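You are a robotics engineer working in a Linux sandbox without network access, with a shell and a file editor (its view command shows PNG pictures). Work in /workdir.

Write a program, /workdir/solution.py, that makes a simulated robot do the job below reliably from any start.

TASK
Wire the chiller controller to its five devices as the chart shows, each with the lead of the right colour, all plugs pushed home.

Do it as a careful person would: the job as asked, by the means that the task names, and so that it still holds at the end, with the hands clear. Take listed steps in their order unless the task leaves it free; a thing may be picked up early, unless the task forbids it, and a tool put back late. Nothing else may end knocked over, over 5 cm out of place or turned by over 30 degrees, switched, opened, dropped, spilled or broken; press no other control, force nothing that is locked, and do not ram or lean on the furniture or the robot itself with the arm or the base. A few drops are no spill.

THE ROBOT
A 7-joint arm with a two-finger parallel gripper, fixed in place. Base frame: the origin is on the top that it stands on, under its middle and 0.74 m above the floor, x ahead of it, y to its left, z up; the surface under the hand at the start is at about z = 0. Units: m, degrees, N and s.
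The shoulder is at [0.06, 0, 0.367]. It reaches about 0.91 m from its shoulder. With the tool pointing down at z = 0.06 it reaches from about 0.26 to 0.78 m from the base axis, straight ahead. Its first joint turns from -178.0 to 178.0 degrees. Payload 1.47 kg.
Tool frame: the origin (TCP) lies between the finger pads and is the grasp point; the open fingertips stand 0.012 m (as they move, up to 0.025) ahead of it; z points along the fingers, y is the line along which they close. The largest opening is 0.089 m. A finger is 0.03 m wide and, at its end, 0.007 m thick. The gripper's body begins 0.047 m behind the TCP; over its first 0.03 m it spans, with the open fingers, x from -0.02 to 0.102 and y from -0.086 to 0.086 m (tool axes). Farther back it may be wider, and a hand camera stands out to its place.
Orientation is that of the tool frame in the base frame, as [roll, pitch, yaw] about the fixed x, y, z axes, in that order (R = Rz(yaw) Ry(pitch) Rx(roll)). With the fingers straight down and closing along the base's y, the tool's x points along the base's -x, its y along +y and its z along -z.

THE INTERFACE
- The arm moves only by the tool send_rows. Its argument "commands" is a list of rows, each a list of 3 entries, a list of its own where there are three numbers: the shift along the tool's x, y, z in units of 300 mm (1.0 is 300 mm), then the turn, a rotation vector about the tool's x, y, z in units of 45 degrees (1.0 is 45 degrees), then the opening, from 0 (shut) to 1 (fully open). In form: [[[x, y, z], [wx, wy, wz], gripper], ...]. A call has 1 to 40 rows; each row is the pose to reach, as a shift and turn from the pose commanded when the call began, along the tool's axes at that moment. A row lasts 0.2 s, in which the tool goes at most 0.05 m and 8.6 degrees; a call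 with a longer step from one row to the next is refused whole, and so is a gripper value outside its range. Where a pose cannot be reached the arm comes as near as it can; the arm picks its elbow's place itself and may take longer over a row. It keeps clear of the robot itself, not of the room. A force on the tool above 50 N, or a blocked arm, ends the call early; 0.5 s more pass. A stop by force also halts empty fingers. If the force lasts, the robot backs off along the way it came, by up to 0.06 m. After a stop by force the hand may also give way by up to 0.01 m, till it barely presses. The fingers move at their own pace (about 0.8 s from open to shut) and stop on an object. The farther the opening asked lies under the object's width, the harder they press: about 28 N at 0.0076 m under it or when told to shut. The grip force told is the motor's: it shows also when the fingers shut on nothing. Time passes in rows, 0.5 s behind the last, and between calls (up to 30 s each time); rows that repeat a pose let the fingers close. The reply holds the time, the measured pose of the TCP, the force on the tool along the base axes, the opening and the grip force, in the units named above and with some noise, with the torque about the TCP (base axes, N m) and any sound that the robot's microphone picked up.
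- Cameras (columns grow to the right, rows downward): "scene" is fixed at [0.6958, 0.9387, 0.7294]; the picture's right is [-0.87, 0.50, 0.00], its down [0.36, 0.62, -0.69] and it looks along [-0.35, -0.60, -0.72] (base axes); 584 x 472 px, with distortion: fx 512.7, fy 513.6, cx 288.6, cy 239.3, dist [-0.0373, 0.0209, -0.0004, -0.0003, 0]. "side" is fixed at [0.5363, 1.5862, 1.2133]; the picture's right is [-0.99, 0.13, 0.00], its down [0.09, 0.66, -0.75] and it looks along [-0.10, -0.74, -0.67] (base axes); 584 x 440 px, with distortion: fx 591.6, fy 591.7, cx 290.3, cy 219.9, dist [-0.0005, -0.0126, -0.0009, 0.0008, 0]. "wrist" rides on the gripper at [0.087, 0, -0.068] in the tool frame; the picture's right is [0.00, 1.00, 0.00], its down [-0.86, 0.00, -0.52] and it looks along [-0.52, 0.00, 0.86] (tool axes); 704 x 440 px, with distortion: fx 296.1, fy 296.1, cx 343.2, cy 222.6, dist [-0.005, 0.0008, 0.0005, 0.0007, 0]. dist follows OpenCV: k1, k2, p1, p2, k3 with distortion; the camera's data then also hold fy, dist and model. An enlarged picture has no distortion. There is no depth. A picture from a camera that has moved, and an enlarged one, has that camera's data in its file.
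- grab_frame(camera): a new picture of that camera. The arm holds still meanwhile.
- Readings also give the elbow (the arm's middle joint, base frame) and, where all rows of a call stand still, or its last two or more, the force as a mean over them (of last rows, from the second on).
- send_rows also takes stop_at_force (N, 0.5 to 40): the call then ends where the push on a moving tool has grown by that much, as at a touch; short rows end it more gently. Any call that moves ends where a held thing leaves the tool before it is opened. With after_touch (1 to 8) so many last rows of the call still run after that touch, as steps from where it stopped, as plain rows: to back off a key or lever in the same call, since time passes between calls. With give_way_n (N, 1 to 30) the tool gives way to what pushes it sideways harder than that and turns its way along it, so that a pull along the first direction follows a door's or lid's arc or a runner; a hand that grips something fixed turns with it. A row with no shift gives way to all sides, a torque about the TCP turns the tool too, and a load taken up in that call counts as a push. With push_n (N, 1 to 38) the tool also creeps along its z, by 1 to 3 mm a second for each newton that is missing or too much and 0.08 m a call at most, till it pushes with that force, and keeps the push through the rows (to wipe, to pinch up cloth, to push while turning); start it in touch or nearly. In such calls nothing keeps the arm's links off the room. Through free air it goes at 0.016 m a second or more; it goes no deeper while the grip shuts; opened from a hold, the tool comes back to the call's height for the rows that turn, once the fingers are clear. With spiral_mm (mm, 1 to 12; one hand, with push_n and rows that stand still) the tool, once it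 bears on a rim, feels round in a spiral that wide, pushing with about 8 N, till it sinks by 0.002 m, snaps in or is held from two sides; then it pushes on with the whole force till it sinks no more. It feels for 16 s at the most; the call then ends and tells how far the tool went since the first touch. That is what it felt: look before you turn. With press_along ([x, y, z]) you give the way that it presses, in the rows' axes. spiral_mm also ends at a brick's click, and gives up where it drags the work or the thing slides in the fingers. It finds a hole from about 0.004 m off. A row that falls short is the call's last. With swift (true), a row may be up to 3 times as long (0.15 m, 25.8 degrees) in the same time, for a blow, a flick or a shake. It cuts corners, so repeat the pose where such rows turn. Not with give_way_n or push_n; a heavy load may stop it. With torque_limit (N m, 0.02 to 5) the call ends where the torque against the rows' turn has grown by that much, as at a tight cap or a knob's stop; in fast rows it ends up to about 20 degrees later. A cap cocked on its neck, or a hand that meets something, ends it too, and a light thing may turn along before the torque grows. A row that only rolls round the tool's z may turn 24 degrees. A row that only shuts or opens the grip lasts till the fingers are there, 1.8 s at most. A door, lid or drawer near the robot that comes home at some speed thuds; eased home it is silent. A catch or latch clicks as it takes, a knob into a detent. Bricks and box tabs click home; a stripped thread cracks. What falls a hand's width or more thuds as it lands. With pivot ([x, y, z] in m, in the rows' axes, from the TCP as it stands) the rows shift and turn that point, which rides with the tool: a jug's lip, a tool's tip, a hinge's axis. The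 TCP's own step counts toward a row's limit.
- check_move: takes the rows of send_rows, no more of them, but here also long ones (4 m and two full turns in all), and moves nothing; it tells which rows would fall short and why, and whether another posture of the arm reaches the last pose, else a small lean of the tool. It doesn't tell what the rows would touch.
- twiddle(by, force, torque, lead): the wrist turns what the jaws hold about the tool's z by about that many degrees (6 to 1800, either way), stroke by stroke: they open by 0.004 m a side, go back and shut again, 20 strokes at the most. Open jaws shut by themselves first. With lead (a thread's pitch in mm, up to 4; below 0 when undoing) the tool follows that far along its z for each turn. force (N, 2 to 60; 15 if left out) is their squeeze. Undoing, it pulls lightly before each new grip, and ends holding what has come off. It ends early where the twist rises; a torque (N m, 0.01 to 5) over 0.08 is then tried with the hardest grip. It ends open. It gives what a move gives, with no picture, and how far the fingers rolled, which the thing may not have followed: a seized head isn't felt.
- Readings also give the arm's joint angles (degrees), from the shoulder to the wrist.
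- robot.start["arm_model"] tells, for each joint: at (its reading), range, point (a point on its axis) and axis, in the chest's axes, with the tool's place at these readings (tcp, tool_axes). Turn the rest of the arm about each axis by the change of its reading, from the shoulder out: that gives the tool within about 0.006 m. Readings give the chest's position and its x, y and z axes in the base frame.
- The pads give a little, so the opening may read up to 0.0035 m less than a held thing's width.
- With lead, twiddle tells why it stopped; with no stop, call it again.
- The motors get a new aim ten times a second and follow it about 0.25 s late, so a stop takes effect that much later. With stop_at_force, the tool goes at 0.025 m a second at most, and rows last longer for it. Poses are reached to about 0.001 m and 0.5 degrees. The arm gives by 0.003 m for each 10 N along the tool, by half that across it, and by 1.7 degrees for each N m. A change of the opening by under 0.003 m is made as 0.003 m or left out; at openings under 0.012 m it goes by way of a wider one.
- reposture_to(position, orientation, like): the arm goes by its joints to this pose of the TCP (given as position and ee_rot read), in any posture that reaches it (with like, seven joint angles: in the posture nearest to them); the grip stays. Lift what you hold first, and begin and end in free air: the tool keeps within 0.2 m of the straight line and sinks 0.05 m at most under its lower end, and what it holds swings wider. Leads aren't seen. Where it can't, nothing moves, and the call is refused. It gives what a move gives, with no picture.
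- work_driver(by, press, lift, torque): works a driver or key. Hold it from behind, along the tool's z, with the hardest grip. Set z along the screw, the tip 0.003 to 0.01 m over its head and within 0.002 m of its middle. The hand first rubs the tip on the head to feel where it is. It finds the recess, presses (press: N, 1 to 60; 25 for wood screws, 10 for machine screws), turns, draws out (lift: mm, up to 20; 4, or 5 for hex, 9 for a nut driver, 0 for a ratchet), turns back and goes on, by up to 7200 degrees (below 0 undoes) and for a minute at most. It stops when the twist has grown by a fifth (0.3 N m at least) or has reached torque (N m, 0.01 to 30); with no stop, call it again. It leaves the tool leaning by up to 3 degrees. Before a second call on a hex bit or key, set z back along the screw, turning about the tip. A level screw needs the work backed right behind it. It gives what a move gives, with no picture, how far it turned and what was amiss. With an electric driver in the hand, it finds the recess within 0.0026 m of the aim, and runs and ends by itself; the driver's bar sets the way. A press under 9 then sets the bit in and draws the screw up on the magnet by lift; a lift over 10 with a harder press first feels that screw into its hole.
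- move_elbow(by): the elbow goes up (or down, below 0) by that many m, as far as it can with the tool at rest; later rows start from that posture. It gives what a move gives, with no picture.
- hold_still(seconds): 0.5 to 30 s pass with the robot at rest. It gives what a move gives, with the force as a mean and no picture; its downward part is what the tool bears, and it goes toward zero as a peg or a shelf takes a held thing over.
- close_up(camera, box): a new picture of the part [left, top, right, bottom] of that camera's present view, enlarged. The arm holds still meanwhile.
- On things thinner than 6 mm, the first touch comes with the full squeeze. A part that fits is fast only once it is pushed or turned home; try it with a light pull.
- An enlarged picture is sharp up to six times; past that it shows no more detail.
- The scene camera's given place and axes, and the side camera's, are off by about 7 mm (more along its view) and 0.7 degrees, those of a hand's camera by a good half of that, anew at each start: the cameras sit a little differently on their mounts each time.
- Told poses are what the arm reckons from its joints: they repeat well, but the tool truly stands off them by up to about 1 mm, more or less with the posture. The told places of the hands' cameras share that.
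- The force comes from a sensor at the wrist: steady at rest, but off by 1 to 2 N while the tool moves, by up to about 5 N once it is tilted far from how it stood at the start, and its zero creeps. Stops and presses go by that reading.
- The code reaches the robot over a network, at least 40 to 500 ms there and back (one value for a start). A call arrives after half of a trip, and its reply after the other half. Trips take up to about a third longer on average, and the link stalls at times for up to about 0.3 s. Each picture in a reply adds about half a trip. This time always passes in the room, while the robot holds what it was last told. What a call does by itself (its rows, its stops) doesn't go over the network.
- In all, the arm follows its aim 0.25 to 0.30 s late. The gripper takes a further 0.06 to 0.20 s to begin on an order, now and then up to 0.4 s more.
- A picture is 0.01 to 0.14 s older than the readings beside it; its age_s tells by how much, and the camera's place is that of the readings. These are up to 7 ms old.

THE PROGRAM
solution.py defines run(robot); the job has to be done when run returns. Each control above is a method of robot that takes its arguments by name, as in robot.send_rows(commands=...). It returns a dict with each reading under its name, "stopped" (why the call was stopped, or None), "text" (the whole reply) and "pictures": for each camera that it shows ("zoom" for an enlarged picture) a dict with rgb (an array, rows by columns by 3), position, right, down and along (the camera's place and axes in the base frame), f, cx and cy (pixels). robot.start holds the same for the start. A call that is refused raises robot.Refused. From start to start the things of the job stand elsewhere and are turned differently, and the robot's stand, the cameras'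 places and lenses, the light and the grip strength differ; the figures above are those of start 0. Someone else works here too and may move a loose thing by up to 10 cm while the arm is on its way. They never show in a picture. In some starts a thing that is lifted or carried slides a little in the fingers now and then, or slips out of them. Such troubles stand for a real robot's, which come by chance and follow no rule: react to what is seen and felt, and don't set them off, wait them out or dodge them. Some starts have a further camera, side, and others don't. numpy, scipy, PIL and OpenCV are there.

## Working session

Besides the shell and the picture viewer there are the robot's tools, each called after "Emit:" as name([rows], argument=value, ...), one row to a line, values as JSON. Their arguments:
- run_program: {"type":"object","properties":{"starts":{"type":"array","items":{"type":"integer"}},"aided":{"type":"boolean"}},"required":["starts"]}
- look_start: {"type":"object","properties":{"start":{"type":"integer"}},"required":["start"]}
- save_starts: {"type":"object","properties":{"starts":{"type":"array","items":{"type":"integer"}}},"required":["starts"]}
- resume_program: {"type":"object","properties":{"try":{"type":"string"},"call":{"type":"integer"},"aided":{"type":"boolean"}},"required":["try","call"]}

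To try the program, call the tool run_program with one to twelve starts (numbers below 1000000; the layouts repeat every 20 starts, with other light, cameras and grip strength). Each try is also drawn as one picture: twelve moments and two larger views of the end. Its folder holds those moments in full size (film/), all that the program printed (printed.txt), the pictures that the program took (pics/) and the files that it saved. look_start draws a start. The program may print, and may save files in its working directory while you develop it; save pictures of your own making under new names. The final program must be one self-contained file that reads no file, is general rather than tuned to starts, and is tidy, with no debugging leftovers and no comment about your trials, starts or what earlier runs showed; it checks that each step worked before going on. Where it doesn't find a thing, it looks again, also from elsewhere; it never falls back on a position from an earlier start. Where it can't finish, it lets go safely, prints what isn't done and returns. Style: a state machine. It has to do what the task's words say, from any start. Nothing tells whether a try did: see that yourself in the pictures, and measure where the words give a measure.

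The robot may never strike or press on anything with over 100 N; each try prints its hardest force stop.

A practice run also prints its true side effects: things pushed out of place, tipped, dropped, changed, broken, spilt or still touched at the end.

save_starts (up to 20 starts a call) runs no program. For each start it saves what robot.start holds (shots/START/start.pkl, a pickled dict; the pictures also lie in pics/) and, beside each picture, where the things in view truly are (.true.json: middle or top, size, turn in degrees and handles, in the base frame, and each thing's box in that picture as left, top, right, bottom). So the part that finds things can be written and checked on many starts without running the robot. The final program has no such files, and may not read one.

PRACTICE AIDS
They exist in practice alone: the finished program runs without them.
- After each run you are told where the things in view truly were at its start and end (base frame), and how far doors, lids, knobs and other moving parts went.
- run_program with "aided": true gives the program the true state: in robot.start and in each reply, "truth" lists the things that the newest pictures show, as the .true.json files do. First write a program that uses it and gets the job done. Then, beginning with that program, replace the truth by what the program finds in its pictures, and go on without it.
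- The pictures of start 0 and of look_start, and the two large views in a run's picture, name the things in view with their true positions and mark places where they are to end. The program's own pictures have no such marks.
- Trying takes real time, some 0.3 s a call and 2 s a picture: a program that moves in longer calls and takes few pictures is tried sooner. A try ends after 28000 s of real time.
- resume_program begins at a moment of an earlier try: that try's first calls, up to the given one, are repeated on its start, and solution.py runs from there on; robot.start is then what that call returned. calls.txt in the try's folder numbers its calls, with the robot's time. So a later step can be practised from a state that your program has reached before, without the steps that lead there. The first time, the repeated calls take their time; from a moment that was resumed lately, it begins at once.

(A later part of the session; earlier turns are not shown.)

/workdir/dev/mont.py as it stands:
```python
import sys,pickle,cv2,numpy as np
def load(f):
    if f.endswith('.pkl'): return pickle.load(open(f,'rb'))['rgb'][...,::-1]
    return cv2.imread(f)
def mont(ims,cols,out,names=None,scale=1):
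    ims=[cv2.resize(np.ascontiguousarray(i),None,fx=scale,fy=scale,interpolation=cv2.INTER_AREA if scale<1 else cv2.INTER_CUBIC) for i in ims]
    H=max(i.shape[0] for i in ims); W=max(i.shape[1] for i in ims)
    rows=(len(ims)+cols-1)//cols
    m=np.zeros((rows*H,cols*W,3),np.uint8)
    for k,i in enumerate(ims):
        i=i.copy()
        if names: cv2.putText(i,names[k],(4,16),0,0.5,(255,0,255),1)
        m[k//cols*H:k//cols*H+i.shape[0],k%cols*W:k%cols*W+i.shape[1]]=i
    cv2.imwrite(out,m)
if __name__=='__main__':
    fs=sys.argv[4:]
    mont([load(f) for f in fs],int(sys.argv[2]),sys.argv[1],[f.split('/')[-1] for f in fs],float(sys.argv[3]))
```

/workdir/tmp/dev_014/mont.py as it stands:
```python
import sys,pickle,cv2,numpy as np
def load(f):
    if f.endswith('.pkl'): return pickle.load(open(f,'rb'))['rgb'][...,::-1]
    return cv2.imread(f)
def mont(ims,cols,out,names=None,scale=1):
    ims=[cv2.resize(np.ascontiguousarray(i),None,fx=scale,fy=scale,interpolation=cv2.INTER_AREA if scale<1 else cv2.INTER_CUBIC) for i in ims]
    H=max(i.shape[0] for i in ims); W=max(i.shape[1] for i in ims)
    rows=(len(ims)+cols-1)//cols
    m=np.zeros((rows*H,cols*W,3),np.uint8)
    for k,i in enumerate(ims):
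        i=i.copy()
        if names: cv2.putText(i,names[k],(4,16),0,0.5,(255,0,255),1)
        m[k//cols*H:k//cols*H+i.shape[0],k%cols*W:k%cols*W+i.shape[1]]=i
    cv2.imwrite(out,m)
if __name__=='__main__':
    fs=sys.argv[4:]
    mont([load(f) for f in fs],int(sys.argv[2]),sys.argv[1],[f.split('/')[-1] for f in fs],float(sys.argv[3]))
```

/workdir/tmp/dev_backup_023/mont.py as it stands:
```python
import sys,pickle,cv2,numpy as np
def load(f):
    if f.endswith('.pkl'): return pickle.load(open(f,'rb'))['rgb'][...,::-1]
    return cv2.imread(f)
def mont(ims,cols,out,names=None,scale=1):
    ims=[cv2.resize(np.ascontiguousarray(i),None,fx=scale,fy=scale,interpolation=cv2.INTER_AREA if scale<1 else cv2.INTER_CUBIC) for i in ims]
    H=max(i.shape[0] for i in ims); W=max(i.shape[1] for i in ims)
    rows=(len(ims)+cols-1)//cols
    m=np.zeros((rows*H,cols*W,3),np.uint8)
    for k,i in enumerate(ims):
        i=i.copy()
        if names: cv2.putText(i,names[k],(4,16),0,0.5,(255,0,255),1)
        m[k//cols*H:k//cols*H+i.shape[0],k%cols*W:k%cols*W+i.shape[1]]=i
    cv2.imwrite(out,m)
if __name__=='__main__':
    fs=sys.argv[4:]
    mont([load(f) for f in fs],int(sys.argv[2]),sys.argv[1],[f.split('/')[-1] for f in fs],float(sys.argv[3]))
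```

Emit:
run_program(starts=[100,101,102,103,104,105,106,107,108,109])

```text
start 100: the program ran to its end; ended at 666 s after 365 calls; force stops 0; side effects: none; picture: runs/024_start100/film.png
truly, at the start (base frame, m): red lead middle [0.359, 0.308, 0.003]; red plug middle [0.502, 0.475, 0.007], turned -40.0 degrees; red plug middle [0.216, 0.141, 0.007], turned -40.0 degrees; blue lead middle [0.307, 0.444, 0.003]; blue plug middle [0.473, 0.588, 0.007], turned 130.0 degrees; blue plug middle [0.141, 0.3, 0.007], turned -49.0 degrees; black lead middle [0.46, 0.384, 0.003]; black plug middle [0.617, 0.538, 0.007], turned -46.0 degrees; black plug middle [0.302, 0.232, 0.007], turned 133.0 degrees; green lead middle [0.327, 0.409, 0.003]; green plug middle [0.492, 0.554, 0.007], turned -49.0 degrees; green plug middle [0.161, 0.265, 0.007], turned 131.0 degrees; yellow lead middle [0.426, 0.446, 0.003]; yellow plug middle [0.581, 0.601, 0.007], turned 135.0 degrees; yellow plug middle [0.271, 0.29, 0.007], turned -45.0 degrees
truly, at the end (base frame, m): red lead middle [0.531, 0.516, 0.018]; red plug middle [0.526, 0.365, 0.04], turned -135.0 degrees; red plug middle [0.678, 0.517, 0.04], turned -135.0 degrees; blue lead middle [0.454, 0.448, 0.02]; blue plug middle [0.47, 0.308, 0.04], turned 54.0 degrees; blue plug middle [0.591, 0.43, 0.04], turned -25.0 degrees; black lead middle [0.354, 0.342, 0.018]; black plug middle [0.358, 0.196, 0.04], turned -133.0 degrees; black plug middle [0.498, 0.336, 0.04], turned -137.0 degrees; green lead middle [0.283, 0.278, 0.021]; green plug middle [0.305, 0.143, 0.041], turned 64.0 degrees; green plug middle [0.413, 0.252, 0.04], turned -135.0 degrees; yellow lead middle [0.277, 0.247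, 0.024]; yellow plug middle [0.245, 0.083, 0.04], turned 48.0 degrees; yellow plug middle [0.441, 0.28, 0.04], turned 44.0 degrees
All five leads are wired and pushed home.

start 101: the program ran to its end; ended at 639 s after 360 calls; force stops 0; side effects: none; picture: runs/024_start101/film.png
truly, at the start (base frame, m): red lead middle [0.344, 0.204, 0.005]; red plug middle [0.53, 0.319, 0.007], turned -59.0 degrees; red plug middle [0.17, 0.071, 0.007], turned 133.0 degrees; blue lead middle [0.32, 0.21, 0.007]; blue plug middle [0.435, 0.398, 0.007], turned -32.0 degrees; blue plug middle [0.212, 0.019, 0.007], turned 155.0 degrees; black lead middle [0.498, 0.271, 0.003]; black plug middle [0.659, 0.42, 0.007], turned -48.0 degrees; black plug middle [0.334, 0.124, 0.007], turned 132.0 degrees; green lead middle [0.407, 0.336, 0.003]; green plug middle [0.553, 0.5, 0.007], turned -42.0 degrees; green plug middle [0.259, 0.174, 0.007], turned 138.0 degrees; yellow lead middle [0.439, 0.285, 0.005]; yellow plug middle [0.604, 0.424, 0.007], turned 139.0 degrees; yellow plug middle [0.239, 0.219, 0.008], turned -100.0 degrees
truly, at the end (base frame, m): red lead middle [0.564, 0.407, 0.018]; red plug middle [0.714, 0.41, 0.04], turned -75.0 degrees; red plug middle [0.562, 0.258, 0.04], turned -138.0 degrees; blue lead middle [0.484, 0.337, 0.022]; blue plug middle [0.627, 0.324, 0.04], turned -135.0 degrees; blue plug middle [0.505, 0.202, 0.04], turned -133.0 degrees; black lead middle [0.389, 0.235, 0.018]; black plug middle [0.394, 0.09, 0.04], turned -131.0 degrees; black plug middle [0.534, 0.23, 0.04], turned -136.0 degrees; green lead middle [0.318, 0.172, 0.021]; green plug middle [0.341, 0.037, 0.04], turned -143.0 degrees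; green plug middle [0.449, 0.145, 0.04], turned -135.0 degrees; yellow lead middle [0.315, 0.142, 0.025]; yellow plug middle [0.28, -0.022, 0.04], turned 165.0 degrees; yellow plug middle [0.477, 0.173, 0.04], turned 38.0 degrees
All five leads are wired and pushed home.

start 102: the program ran to its end; ended at 891 s after 461 calls; force stops 0; side effects: none; picture: runs/024_start102/film.png
truly, at the start (base frame, m): red lead middle [0.423, 0.47, 0.003]; red plug middle [0.578, 0.626, 0.007], turned -44.0 degrees; red plug middle [0.269, 0.313, 0.007], turned -44.0 degrees; blue lead middle [0.248, 0.409, 0.005]; blue plug middle [0.356, 0.593, 0.007], turned 175.0 degrees; blue plug middle [0.097, 0.251, 0.007], turned -48.0 degrees; black lead middle [0.469, 0.44, 0.003]; black plug middle [0.614, 0.605, 0.007], turned -42.0 degrees; black plug middle [0.322, 0.277, 0.007], turned 138.0 degrees; green lead middle [0.314, 0.475, 0.004]; green plug middle [0.459, 0.64, 0.007], turned -43.0 degrees; green plug middle [0.179, 0.303, 0.007], turned 155.0 degrees; yellow lead middle [0.357, 0.301, 0.003]; yellow plug middle [0.512, 0.457, 0.007], turned 135.0 degrees; yellow plug middle [0.203, 0.145, 0.007], turned -45.0 degrees; wiring chart middle [0.58, 0.078, 0.133], turned -132.0 degrees
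truly, at the end (base frame, m): red lead middle [0.493, 0.551, 0.021]; red plug middle [0.491, 0.4, 0.04], turned 46.0 degrees; red plug middle [0.643, 0.552, 0.04], turned 45.0 degrees; blue lead middle [0.416, 0.48, 0.021]; blue plug middle [0.556, 0.465, 0.04], turned 45.0 degrees; blue plug middle [0.435, 0.343, 0.04], turned 46.0 degrees; black lead middle [0.314, 0.369, 0.019]; black plug middle [0.323, 0.232, 0.04], turned -135.0 degrees; black plug middle [0.463, 0.372, 0.04], turned -135.0 degrees; green lead middle [0.237, 0.298, 0.021]; green plug middle [0.378, 0.287, 0.04], turned -135.0 degrees; green plug middle [0.27, 0.179, 0.04], turned -135.0 degrees; yellow lead middle [0.243, 0.279, 0.018]; yellow plug middle [0.406, 0.315, 0.04], turned 42.0 degrees; yellow plug middle [0.21, 0.119, 0.04], turned 45.0 degrees
insert: a move fell short
All five leads are wired and pushed home.

start 103: the program ran to its end; ended at 772 s after 366 calls; force stops 0; side effects: none; picture: runs/024_start103/film.png
truly, at the start (base frame, m): red lead middle [0.441, 0.322, 0.003]; red plug middle [0.596, 0.477, 0.007], turned -45.0 degrees; red plug middle [0.285, 0.166, 0.007], turned -44.0 degrees; blue lead middle [0.339, 0.29, 0.003]; blue plug middle [0.444, 0.483, 0.007], turned -33.0 degrees; blue plug middle [0.226, 0.102, 0.007], turned 149.0 degrees; black lead middle [0.515, 0.329, 0.003]; black plug middle [0.662, 0.493, 0.007], turned -42.0 degrees; black plug middle [0.367, 0.166, 0.007], turned 138.0 degrees; green lead middle [0.446, 0.461, 0.005]; green plug middle [0.612, 0.604, 0.007], turned -45.0 degrees; green plug middle [0.271, 0.329, 0.007], turned 127.0 degrees; yellow lead middle [0.366, 0.328, 0.006]; yellow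 plug middle [0.535, 0.468, 0.007], turned 140.0 degrees; yellow plug middle [0.187, 0.201, 0.007], turned -54.0 degrees
truly, at the end (base frame, m): red lead middle [0.564, 0.478, 0.018]; red plug middle [0.714, 0.481, 0.04], turned 45.0 degrees; red plug middle [0.562, 0.329, 0.04], turned 45.0 degrees; blue lead middle [0.488, 0.412, 0.02]; blue plug middle [0.627, 0.394, 0.04], turned 67.0 degrees; blue plug middle [0.505, 0.273, 0.04], turned -131.0 degrees; black lead middle [0.39, 0.308, 0.018]; black plug middle [0.393, 0.161, 0.04], turned 34.0 degrees; black plug middle [0.533, 0.301, 0.04], turned -144.0 degrees; green lead middle [0.315, 0.24, 0.021]; green plug middle [0.34, 0.108, 0.04], turned -134.0 degrees; green plug middle [0.449, 0.216, 0.04], turned -136.0 degrees; yellow lead middle [0.313, 0.212, 0.024]; yellow plug middle [0.281, 0.048, 0.04], turned -137.0 degrees; yellow plug middle [0.477, 0.244, 0.04], turned 53.0 degrees
All five leads are wired and pushed home.

start 104: the program ran to its end; ended at 689 s after 360 calls; force stops 0; side effects: none; picture: runs/024_start104/film.png
truly, at the start (base frame, m): red lead middle [0.398, 0.281, 0.003]; red plug middle [0.553, 0.436, 0.007], turned -45.0 degrees; red plug middle [0.243, 0.125, 0.007], turned -45.0 degrees; blue lead middle [0.269, 0.278, 0.003]; blue plug middle [0.387, 0.464, 0.007], turned 147.0 degrees; blue plug middle [0.152, 0.093, 0.007], turned -32.0 degrees; black lead middle [0.47, 0.301, 0.003]; black plug middle [0.633, 0.448, 0.007], turned -48.0 degrees; black plug middle [0.306, 0.155, 0.007], turned 132.0 degrees; green lead middle [0.448, 0.41, 0.003]; green plug middle [0.609, 0.56, 0.007], turned -49.0 degrees; green plug middle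 [0.286, 0.262, 0.007], turned 133.0 degrees; yellow lead middle [0.391, 0.334, 0.003]; yellow plug middle [0.56, 0.474, 0.007], turned 123.0 degrees; yellow plug middle [0.233, 0.182, 0.007], turned -46.0 degrees
truly, at the end (base frame, m): red lead middle [0.529, 0.444, 0.019]; red plug middle [0.678, 0.446, 0.04], turned 43.0 degrees; red plug middle [0.526, 0.294, 0.04], turned -140.0 degrees; blue lead middle [0.453, 0.377, 0.02]; blue plug middle [0.591, 0.359, 0.04], turned 29.0 degrees; blue plug middle [0.47, 0.237, 0.04], turned -135.0 degrees; black lead middle [0.354, 0.272, 0.017]; black plug middle [0.358, 0.126, 0.04], turned -130.0 degrees; black plug middle [0.498, 0.266, 0.04], turned -139.0 degrees; green lead middle [0.28, 0.205, 0.02]; green plug middle [0.413, 0.181, 0.04], turned -134.0 degrees; green plug middle [0.305, 0.073, 0.04], turned 40.0 degrees; yellow lead middle [0.278, 0.175, 0.022]; yellow plug middle [0.245, 0.013, 0.04], turned -136.0 degrees; yellow plug middle [0.442, 0.209, 0.04], turned -138.0 degrees
All five leads are wired and pushed home.

start 105: the program ran to its end; ended at 694 s after 357 calls; force stops 0; side effects: none; picture: runs/024_start105/film.png
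truly, at the start (base frame, m): red lead middle [0.42, 0.278, 0.003]; red plug middle [0.561, 0.447, 0.007], turned -40.0 degrees; red plug middle [0.278, 0.11, 0.007], turned -39.0 degrees; blue lead middle [0.339, 0.314, 0.003]; blue plug middle [0.475, 0.486, 0.007], turned -40.0 degrees; blue plug middle [0.199, 0.145, 0.007], turned -41.0 degrees; black lead middle [0.53, 0.35, 0.003]; black plug middle [0.678, 0.512, 0.007], turned -43.0 degrees; black plug middle [0.38, 0.189, 0.007], turned 137.0 degrees; green lead middle [0.467, 0.432, 0.003]; green plug middle [0.625, 0.584, 0.007], turned -46.0 degrees; green plug middle [0.297, 0.293, 0.007], turned 126.0 degrees; yellow lead middle [0.392, 0.3, 0.003]; yellow plug middle [0.534, 0.468, 0.007], turned 139.0 degrees; yellow plug middle [0.249, 0.133, 0.007], turned -40.0 degrees; wiring chart middle [0.665, 0.021, 0.133], turned -135.0 degrees
truly, at the end (base frame, m): red lead middle [0.564, 0.478, 0.018]; red plug middle [0.714, 0.481, 0.04], turned 45.0 degrees; red plug middle [0.562, 0.329, 0.04], turned 45.0 degrees; blue lead middle [0.487, 0.41, 0.02]; blue plug middle [0.627, 0.395, 0.04], turned 38.0 degrees; blue plug middle [0.505, 0.273, 0.04], turned -130.0 degrees; black lead middle [0.39, 0.308, 0.017]; black plug middle [0.393, 0.161, 0.04], turned 33.0 degrees; black plug middle [0.533, 0.301, 0.04], turned -138.0 degrees; green lead middle [0.32, 0.243, 0.02]; green plug middle [0.34, 0.108, 0.04], turned -149.0 degrees; green plug middle [0.449, 0.216, 0.04], turned -135.0 degrees; yellow lead middle [0.313, 0.211, 0.023]; yellow plug middle [0.281, 0.048, 0.04], turned -136.0 degrees; yellow plug middle [0.477, 0.244, 0.04], turned -134.0 degrees
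All five leads are wired and pushed home.

start 106: the program ran to its end; ended at 818 s after 401 calls; force stops 0; side effects: none; picture: runs/024_start106/film.png
truly, at the start (base frame, m): red lead middle [0.356, -0.517, 0.003]; red plug middle [0.201, -0.361, 0.007], turned 45.0 degrees; red plug middle [0.511, -0.673, 0.007], turned 45.0 degrees; blue lead middle [0.26, -0.598, 0.003]; blue plug middle [0.085, -0.465, 0.007], turned -128.0 degrees; blue plug middle [0.435, -0.731, 0.007], turned 53.0 degrees; black lead middle [0.287, -0.379, 0.003]; black plug middle [0.125, -0.23, 0.007], turned 47.0 degrees; black plug middle [0.447, -0.53, 0.007], turned -133.0 degrees; green lead middle [0.168, -0.434, 0.004]; green plug middle [0.024, -0.269, 0.007], turned 41.0 degrees; green plug middle [0.314, -0.598, 0.007], turned -129.0 degrees; yellow lead middle [0.223, -0.486, 0.003]; yellow plug middle [0.09, -0.311, 0.007], turned -139.0 degrees; yellow plug middle [0.36, -0.657, 0.007], turned 46.0 degrees; wiring chart middle [0.528, -0.167, 0.133], turned -47.0 degrees
truly, at the end (base frame, m): red lead middle [0.158, -0.355, 0.018]; red plug middle [0.155, -0.205, 0.04], turned -47.0 degrees; red plug middle [0.307, -0.357, 0.04], turned 137.0 degrees; blue lead middle [0.227, -0.432, 0.02]; blue plug middle [0.364, -0.414, 0.04], turned -44.0 degrees; blue plug middle [0.242, -0.292, 0.04], turned 131.0 degrees; black lead middle [0.328, -0.53, 0.018]; black plug middle [0.335, -0.386, 0.04], turned -43.0 degrees; black plug middle [0.475, -0.526, 0.04], turned -66.0 degrees; green lead middle [0.397, -0.604, 0.019]; green plug middle [0.528, -0.579, 0.04], turned 135.0 degrees; green plug middle [0.42, -0.471, 0.04], turned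 135.0 degrees; yellow lead middle [0.424, -0.606, 0.027]; yellow plug middle [0.588, -0.639, 0.04], turned 135.0 degrees; yellow plug middle [0.392, -0.442, 0.04], turned 135.0 degrees
All five leads are wired and pushed home.

start 107: the program ran to its end; ended at 791 s after 356 calls; force stops 0; side effects: none; picture: runs/024_start107/film.png
truly, at the start (base frame, m): red lead middle [0.318, 0.279, 0.003]; red plug middle [0.466, 0.441, 0.007], turned 124.0 degrees; red plug middle [0.172, 0.114, 0.007], turned 136.0 degrees; blue lead middle [0.274, 0.451, 0.003]; blue plug middle [0.445, 0.588, 0.007], turned 128.0 degrees; blue plug middle [0.102, 0.314, 0.007], turned -51.0 degrees; black lead middle [0.481, 0.353, 0.003]; black plug middle [0.637, 0.508, 0.007], turned -45.0 degrees; black plug middle [0.323, 0.2, 0.007], turned 135.0 degrees; green lead middle [0.412, 0.419, 0.003]; green plug middle [0.582, 0.559, 0.007], turned -51.0 degrees; green plug middle [0.241, 0.282, 0.007], turned 129.0 degrees; yellow lead middle [0.386, 0.324, 0.003]; yellow plug middle [0.536, 0.485, 0.007], turned 137.0 degrees; yellow plug middle [0.235, 0.165, 0.007], turned -45.0 degrees; wiring chart middle [0.68, 0.101, 0.133], turned -134.0 degrees
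truly, at the end (base frame, m): red lead middle [0.493, 0.479, 0.019]; red plug middle [0.643, 0.481, 0.04], turned 41.0 degrees; red plug middle [0.491, 0.329, 0.04], turned -172.0 degrees; blue lead middle [0.418, 0.412, 0.02]; blue plug middle [0.556, 0.394, 0.04], turned 11.0 degrees; blue plug middle [0.435, 0.273, 0.04], turned -132.0 degrees; black lead middle [0.318, 0.306, 0.017]; black plug middle [0.323, 0.161, 0.04], turned 31.0 degrees; black plug middle [0.463, 0.301, 0.04], turned -140.0 degrees; green lead middle [0.248, 0.243, 0.02]; green plug middle [0.269, 0.108, 0.04], turned -139.0 degrees; green plug middle [0.378, 0.216, 0.04], turned -135.0 degrees; yellow lead middle [0.241, 0.209, 0.022]; yellow plug middle [0.406, 0.244, 0.04], turned 20.0 degrees; yellow plug middle [0.21, 0.048, 0.04], turned 45.0 degrees
All five leads are wired and pushed home.

start 108: the program ran to its end; ended at 690 s after 381 calls; force stops 0; side effects: none; picture: runs/024_start108/film.png
truly, at the start (base frame, m): red lead middle [0.33, 0.212, 0.003]; red plug middle [0.49, 0.362, 0.007], turned -47.0 degrees; red plug middle [0.169, 0.061, 0.007], turned -46.0 degrees; blue lead middle [0.245, 0.386, 0.003]; blue plug middle [0.412, 0.529, 0.007], turned 130.0 degrees; blue plug middle [0.079, 0.243, 0.007], turned -49.0 degrees; black lead middle [0.421, 0.33, 0.003]; black plug middle [0.573, 0.489, 0.007], turned -44.0 degrees; black plug middle [0.267, 0.173, 0.007], turned 136.0 degrees; green lead middle [0.345, 0.44, 0.003]; green plug middle [0.513, 0.581, 0.007], turned -52.0 degrees; green plug middle [0.17, 0.309, 0.007], turned 120.0 degrees; yellow lead middle [0.373, 0.397, 0.003]; yellow plug middle [0.536, 0.545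, 0.007], turned 132.0 degrees; yellow plug middle [0.212, 0.248, 0.007], turned -47.0 degrees; wiring chart middle [0.634, 0.049, 0.133], turned -134.0 degrees
truly, at the end (base frame, m): red lead middle [0.496, 0.48, 0.017]; red plug middle [0.643, 0.481, 0.04], turned 44.0 degrees; red plug middle [0.491, 0.329, 0.04], turned 47.0 degrees; blue lead middle [0.418, 0.412, 0.02]; blue plug middle [0.556, 0.394, 0.04], turned 24.0 degrees; blue plug middle [0.435, 0.273, 0.04], turned -129.0 degrees; black lead middle [0.316, 0.306, 0.019]; black plug middle [0.463, 0.301, 0.04], turned -134.0 degrees; black plug middle [0.323, 0.161, 0.04], turned -139.0 degrees; green lead middle [0.248, 0.243, 0.02]; green plug middle [0.27, 0.108, 0.04], turned 47.0 degrees; green plug middle [0.378, 0.216, 0.04], turned 43.0 degrees; yellow lead middle [0.252, 0.169, 0.025]; yellow plug middle [0.21, 0.048, 0.04], turned -136.0 degrees; yellow plug middle [0.406, 0.244, 0.04], turned 49.0 degrees
All five leads are wired and pushed home.

start 109: the program ran to its end; ended at 730 s after 395 calls; force stops 0; side effects: none; picture: runs/024_start109/film.png
truly, at the start (base frame, m): red lead middle [0.426, 0.224, 0.003]; red plug middle [0.581, 0.38, 0.007], turned -45.0 degrees; red plug middle [0.271, 0.069, 0.007], turned -44.0 degrees; blue lead middle [0.327, 0.273, 0.003]; blue plug middle [0.473, 0.438, 0.007], turned 138.0 degrees; blue plug middle [0.183, 0.107, 0.007], turned -41.0 degrees; black lead middle [0.523, 0.288, 0.003]; black plug middle [0.661, 0.459, 0.007], turned -39.0 degrees; black plug middle [0.383, 0.118, 0.007], turned 141.0 degrees; green lead middle [0.499, 0.395, 0.005]; green plug middle [0.664, 0.539, 0.007],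 turned -50.0 degrees; green plug middle [0.339, 0.244, 0.007], turned 138.0 degrees; yellow lead middle [0.426, 0.314, 0.004]; yellow plug middle [0.56, 0.486, 0.007], turned -29.0 degrees; yellow plug middle [0.27, 0.16, 0.007], turned 134.0 degrees
truly, at the end (base frame, m): red lead middle [0.6, 0.444, 0.018]; red plug middle [0.749, 0.446, 0.04], turned 43.0 degrees; red plug middle [0.597, 0.294, 0.04], turned 67.0 degrees; blue lead middle [0.525, 0.378, 0.02]; blue plug middle [0.662, 0.359, 0.04], turned 5.0 degrees; blue plug middle [0.541, 0.237, 0.04], turned -135.0 degrees; black lead middle [0.422, 0.27, 0.017]; black plug middle [0.429, 0.126, 0.04], turned 27.0 degrees; black plug middle [0.568, 0.266, 0.04], turned -153.0 degrees; green lead middle [0.354, 0.209, 0.02]; green plug middle [0.484, 0.181, 0.04], turned 40.0 degrees; green plug middle [0.376, 0.073, 0.041], turned -129.0 degrees; yellow lead middle [0.348, 0.175, 0.022]; yellow plug middle [0.316, 0.013, 0.04], turned 45.0 degrees; yellow plug middle [0.512, 0.209, 0.04], turned 55.0 degrees
tug: the green cord is not within reach
All five leads are wired and pushed home.
```

```bash
cd /workdir; cmp solution.py tmp/sol_final_a.py && echo same; ls runs/024_start100; ls runs/024_start100/film; for s in 100 101 102 103 104 105 106 107 108 109; do echo "== $s"; cat runs/024_start$s/printed.txt; done; head -20 runs/024_start102/calls.txt; grep -il "thud\|heard" runs/024_start*/*.txt
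```

```text
same
calls.txt
film
film.png
pics
printed.txt
solution.py
00_0s.png
01_23s.png
02_48s.png
03_96s.png
04_124s.png
05_155s.png
06_202s.png
07_252s.png
08_317s.png
09_440s.png
10_548s.png
11_666s.png
== 100
All five leads are wired and pushed home.
== 101
All five leads are wired and pushed home.
== 102
insert: a move fell short
All five leads are wired and pushed home.
== 103
All five leads are wired and pushed home.
== 104
All five leads are wired and pushed home.
== 105
All five leads are wired and pushed home.
== 106
All five leads are wired and pushed home.
== 107
All five leads are wired and pushed home.
== 108
All five leads are wired and pushed home.
== 109
tug: the green cord is not within reach
All five leads are wired and pushed home.
1 1.0 s send_rows
2 2.7 s send_rows
3 2.8 s grab_frame
4 6.9 s reposture_to
5 7.0 s grab_frame
6 10.5 s reposture_to
7 10.6 s close_up
8 12.1 s reposture_to
9 12.2 s close_up
10 14.3 s reposture_to
11 14.4 s close_up
12 16.3 s reposture_to
13 16.4 s close_up
14 18.8 s reposture_to
15 18.9 s close_up
16 20.8 s reposture_to
17 20.9 s close_up
18 23.4 s reposture_to
19 23.5 s close_up
20 26.7 s reposture_to
```

View /workdir/runs/024_start102/film.png

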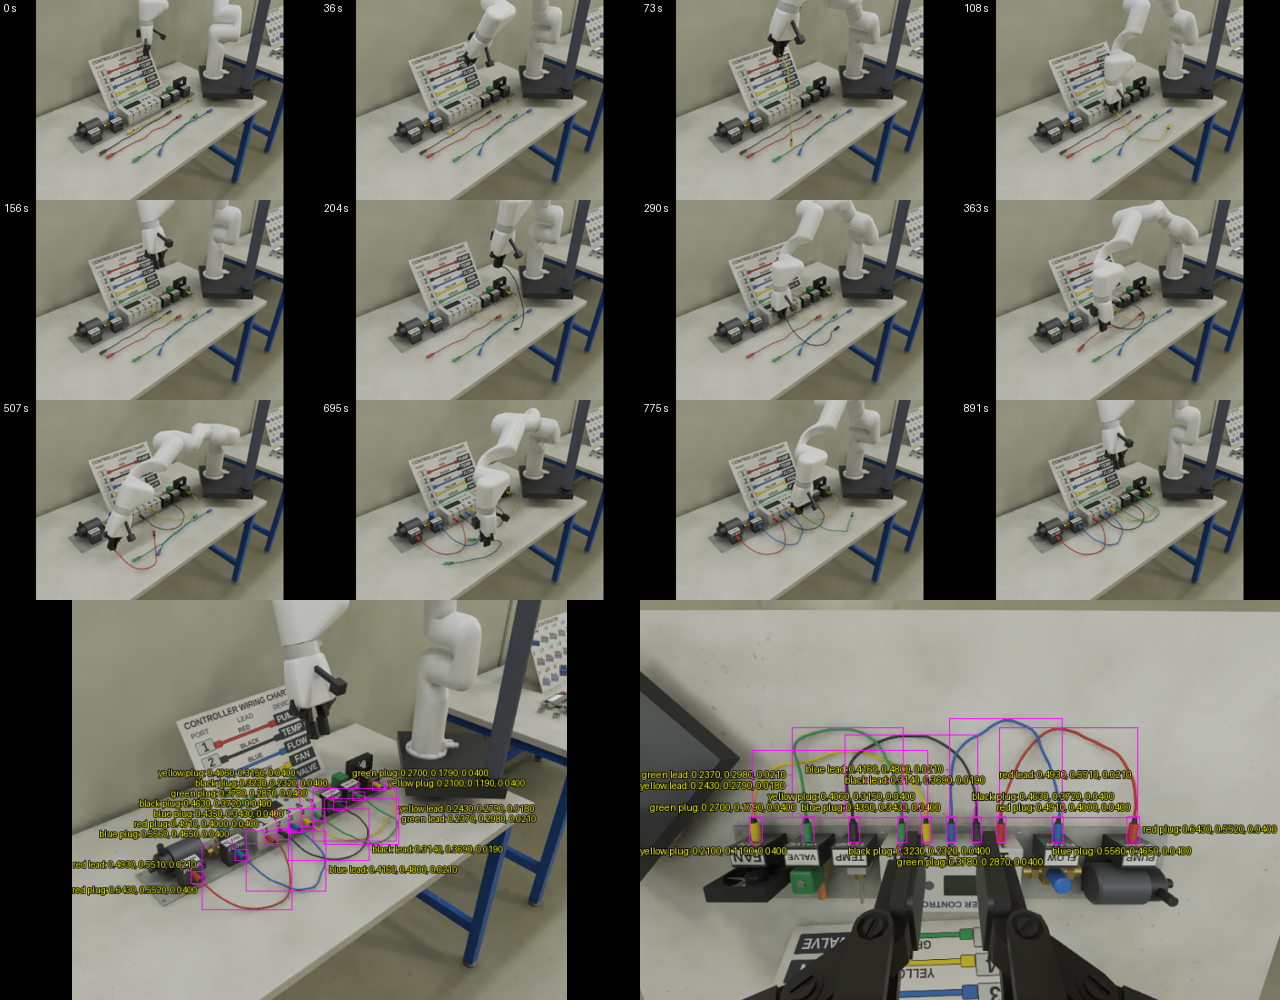

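```bash
cd /workdir; cat > tmp/chk.py <<'E'
import numpy as np
# order: red pump, red port, blue flow, blue port, black temp, black port, green valve, green port, yellow fan, yellow port
X=np.array([-.295,-.08,-.172,0,.158,-.04,.233,.08,.318,.04])
D={
100:[(.678,.517),(.526,.365),(.591,.43),(.47,.308),(.358,.196),(.498,.336),(.305,.143),(.413,.252),(.245,.083),(.441,.28)],
101:[(.714,.41),(.562,.258),(.627,.324),(.505,.202),(.394,.09),(.534,.23),(.341,.037),(.449,.145),(.28,-.022),(.477,.173)],
102:[(.643,.552),(.491,.4),(.556,.465),(.435,.343),(.323,.232),(.463,.372),(.27,.179),(.378,.287),(.21,.119),(.406,.315)],
103:[(.714,.481),(.562,.329),(.627,.394),(.505,.273),(.393,.161),(.533,.301),(.34,.108),(.449,.216),(.281,.048),(.477,.244)],
104:[(.678,.446),(.526,.294),(.591,.359),(.47,.237),(.358,.126),(.498,.266),(.305,.073),(.413,.181),(.245,.013),(.442,.209)],
105:[(.714,.481),(.562,.329),(.627,.395),(.505,.273),(.393,.161),(.533,.301),(.34,.108),(.449,.216),(.281,.048),(.477,.244)],
106:[(.155,-.205),(.307,-.357),(.242,-.292),(.364,-.414),(.475,-.526),(.335,-.386),(.528,-.579),(.42,-.471),(.588,-.639),(.392,-.442)],
107:[(.643,.481),(.491,.329),(.556,.394),(.435,.273),(.323,.161),(.463,.301),(.269,.108),(.378,.216),(.21,.048),(.406,.244)],
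108:[(.643,.481),(.491,.329),(.556,.394),(.435,.273),(.323,.161),(.463,.301),(.27,.108),(.378,.216),(.21,.048),(.406,.244)],
109:[(.749,.446),(.597,.294),(.662,.359),(.541,.237),(.429,.126),(.568,.266),(.376,.073),(.484,.181),(.316,.013),(.512,.209)]}
for s,P in D.items():
    P=np.array(P); A=np.c_[np.ones(10),X]; c=np.linalg.lstsq(A,P,rcond=None)[0]; u=c[1]/np.linalg.norm(c[1]); n=np.array([-u[1],u[0]])
    r=P-A@c
    print(s,'scale %.3f'%np.linalg.norm(c[1]),'along max %.1f mm'%(abs(r@u).max()*1e3),'depth',np.round(r@n*1e3,1))
E
python tmp/chk.py; python dev/mont.py tmp/m.png 4 0.7 $(for s in 100 101 103 104 105 106 107 108 109; do ls runs/024_start$s/film/11_*; done); ls runs/024_start102/pics | tail -5; sed -n '1,500p' runs/024_start102/calls.txt | awk '{print $4}' | sort | uniq -c
```

```text
100 scale 1.000 along max 0.3 mm depth [ 0.  -0.2 -0.1  0.4  0.2  0.4  0.1 -0.4 -0.  -0.4]
101 scale 0.999 along max 0.5 mm depth [ 0.   0.2 -0.6 -0.4  0.4  0.2  0.5  0.3 -0.9  0.3]
102 scale 0.999 along max 0.4 mm depth [-0.1 -0.1 -0.1  0.6 -0.1 -0.1 -0.1 -0.1 -0.1 -0.1]
103 scale 1.000 along max 0.5 mm depth [ 0.1  0.2  0.2 -0.4 -0.3 -0.5 -0.3  0.3  0.5  0.3]
104 scale 0.999 along max 0.2 mm depth [-0.1 -0.1 -0.1  0.6 -0.1 -0.1 -0.1 -0.1 -0.1  0.6]
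105 scale 1.000 along max 0.6 mm depth [ 0.3  0.3 -0.4 -0.4 -0.3 -0.4 -0.3  0.4  0.4  0.4]
106 scale 1.000 along max 0.4 mm depth [-0.1  0.2  0.1  0.3 -0.2 -0.4 -0.1 -0.3  0.1  0.4]
107 scale 0.999 along max 0.6 mm depth [-0.1  0.  -0.   0.1  0.1  0.  -0.5  0.1  0.2  0.1]
108 scale 0.999 along max 0.6 mm depth [ 0. -0.  0. -0. -0.  0. -0. -0. -0. -0.]
109 scale 0.999 along max 0.3 mm depth [ 0.   0.   0.   0.7 -0.  -0.7 -0.  -0.  -0.  -0. ]
502_zoom.png
506_zoom.json
506_zoom.png
510_zoom.json
510_zoom.png
    107 close_up
      3 grab_frame
      7 hold_still
     77 reposture_to
    267 send_rows
```

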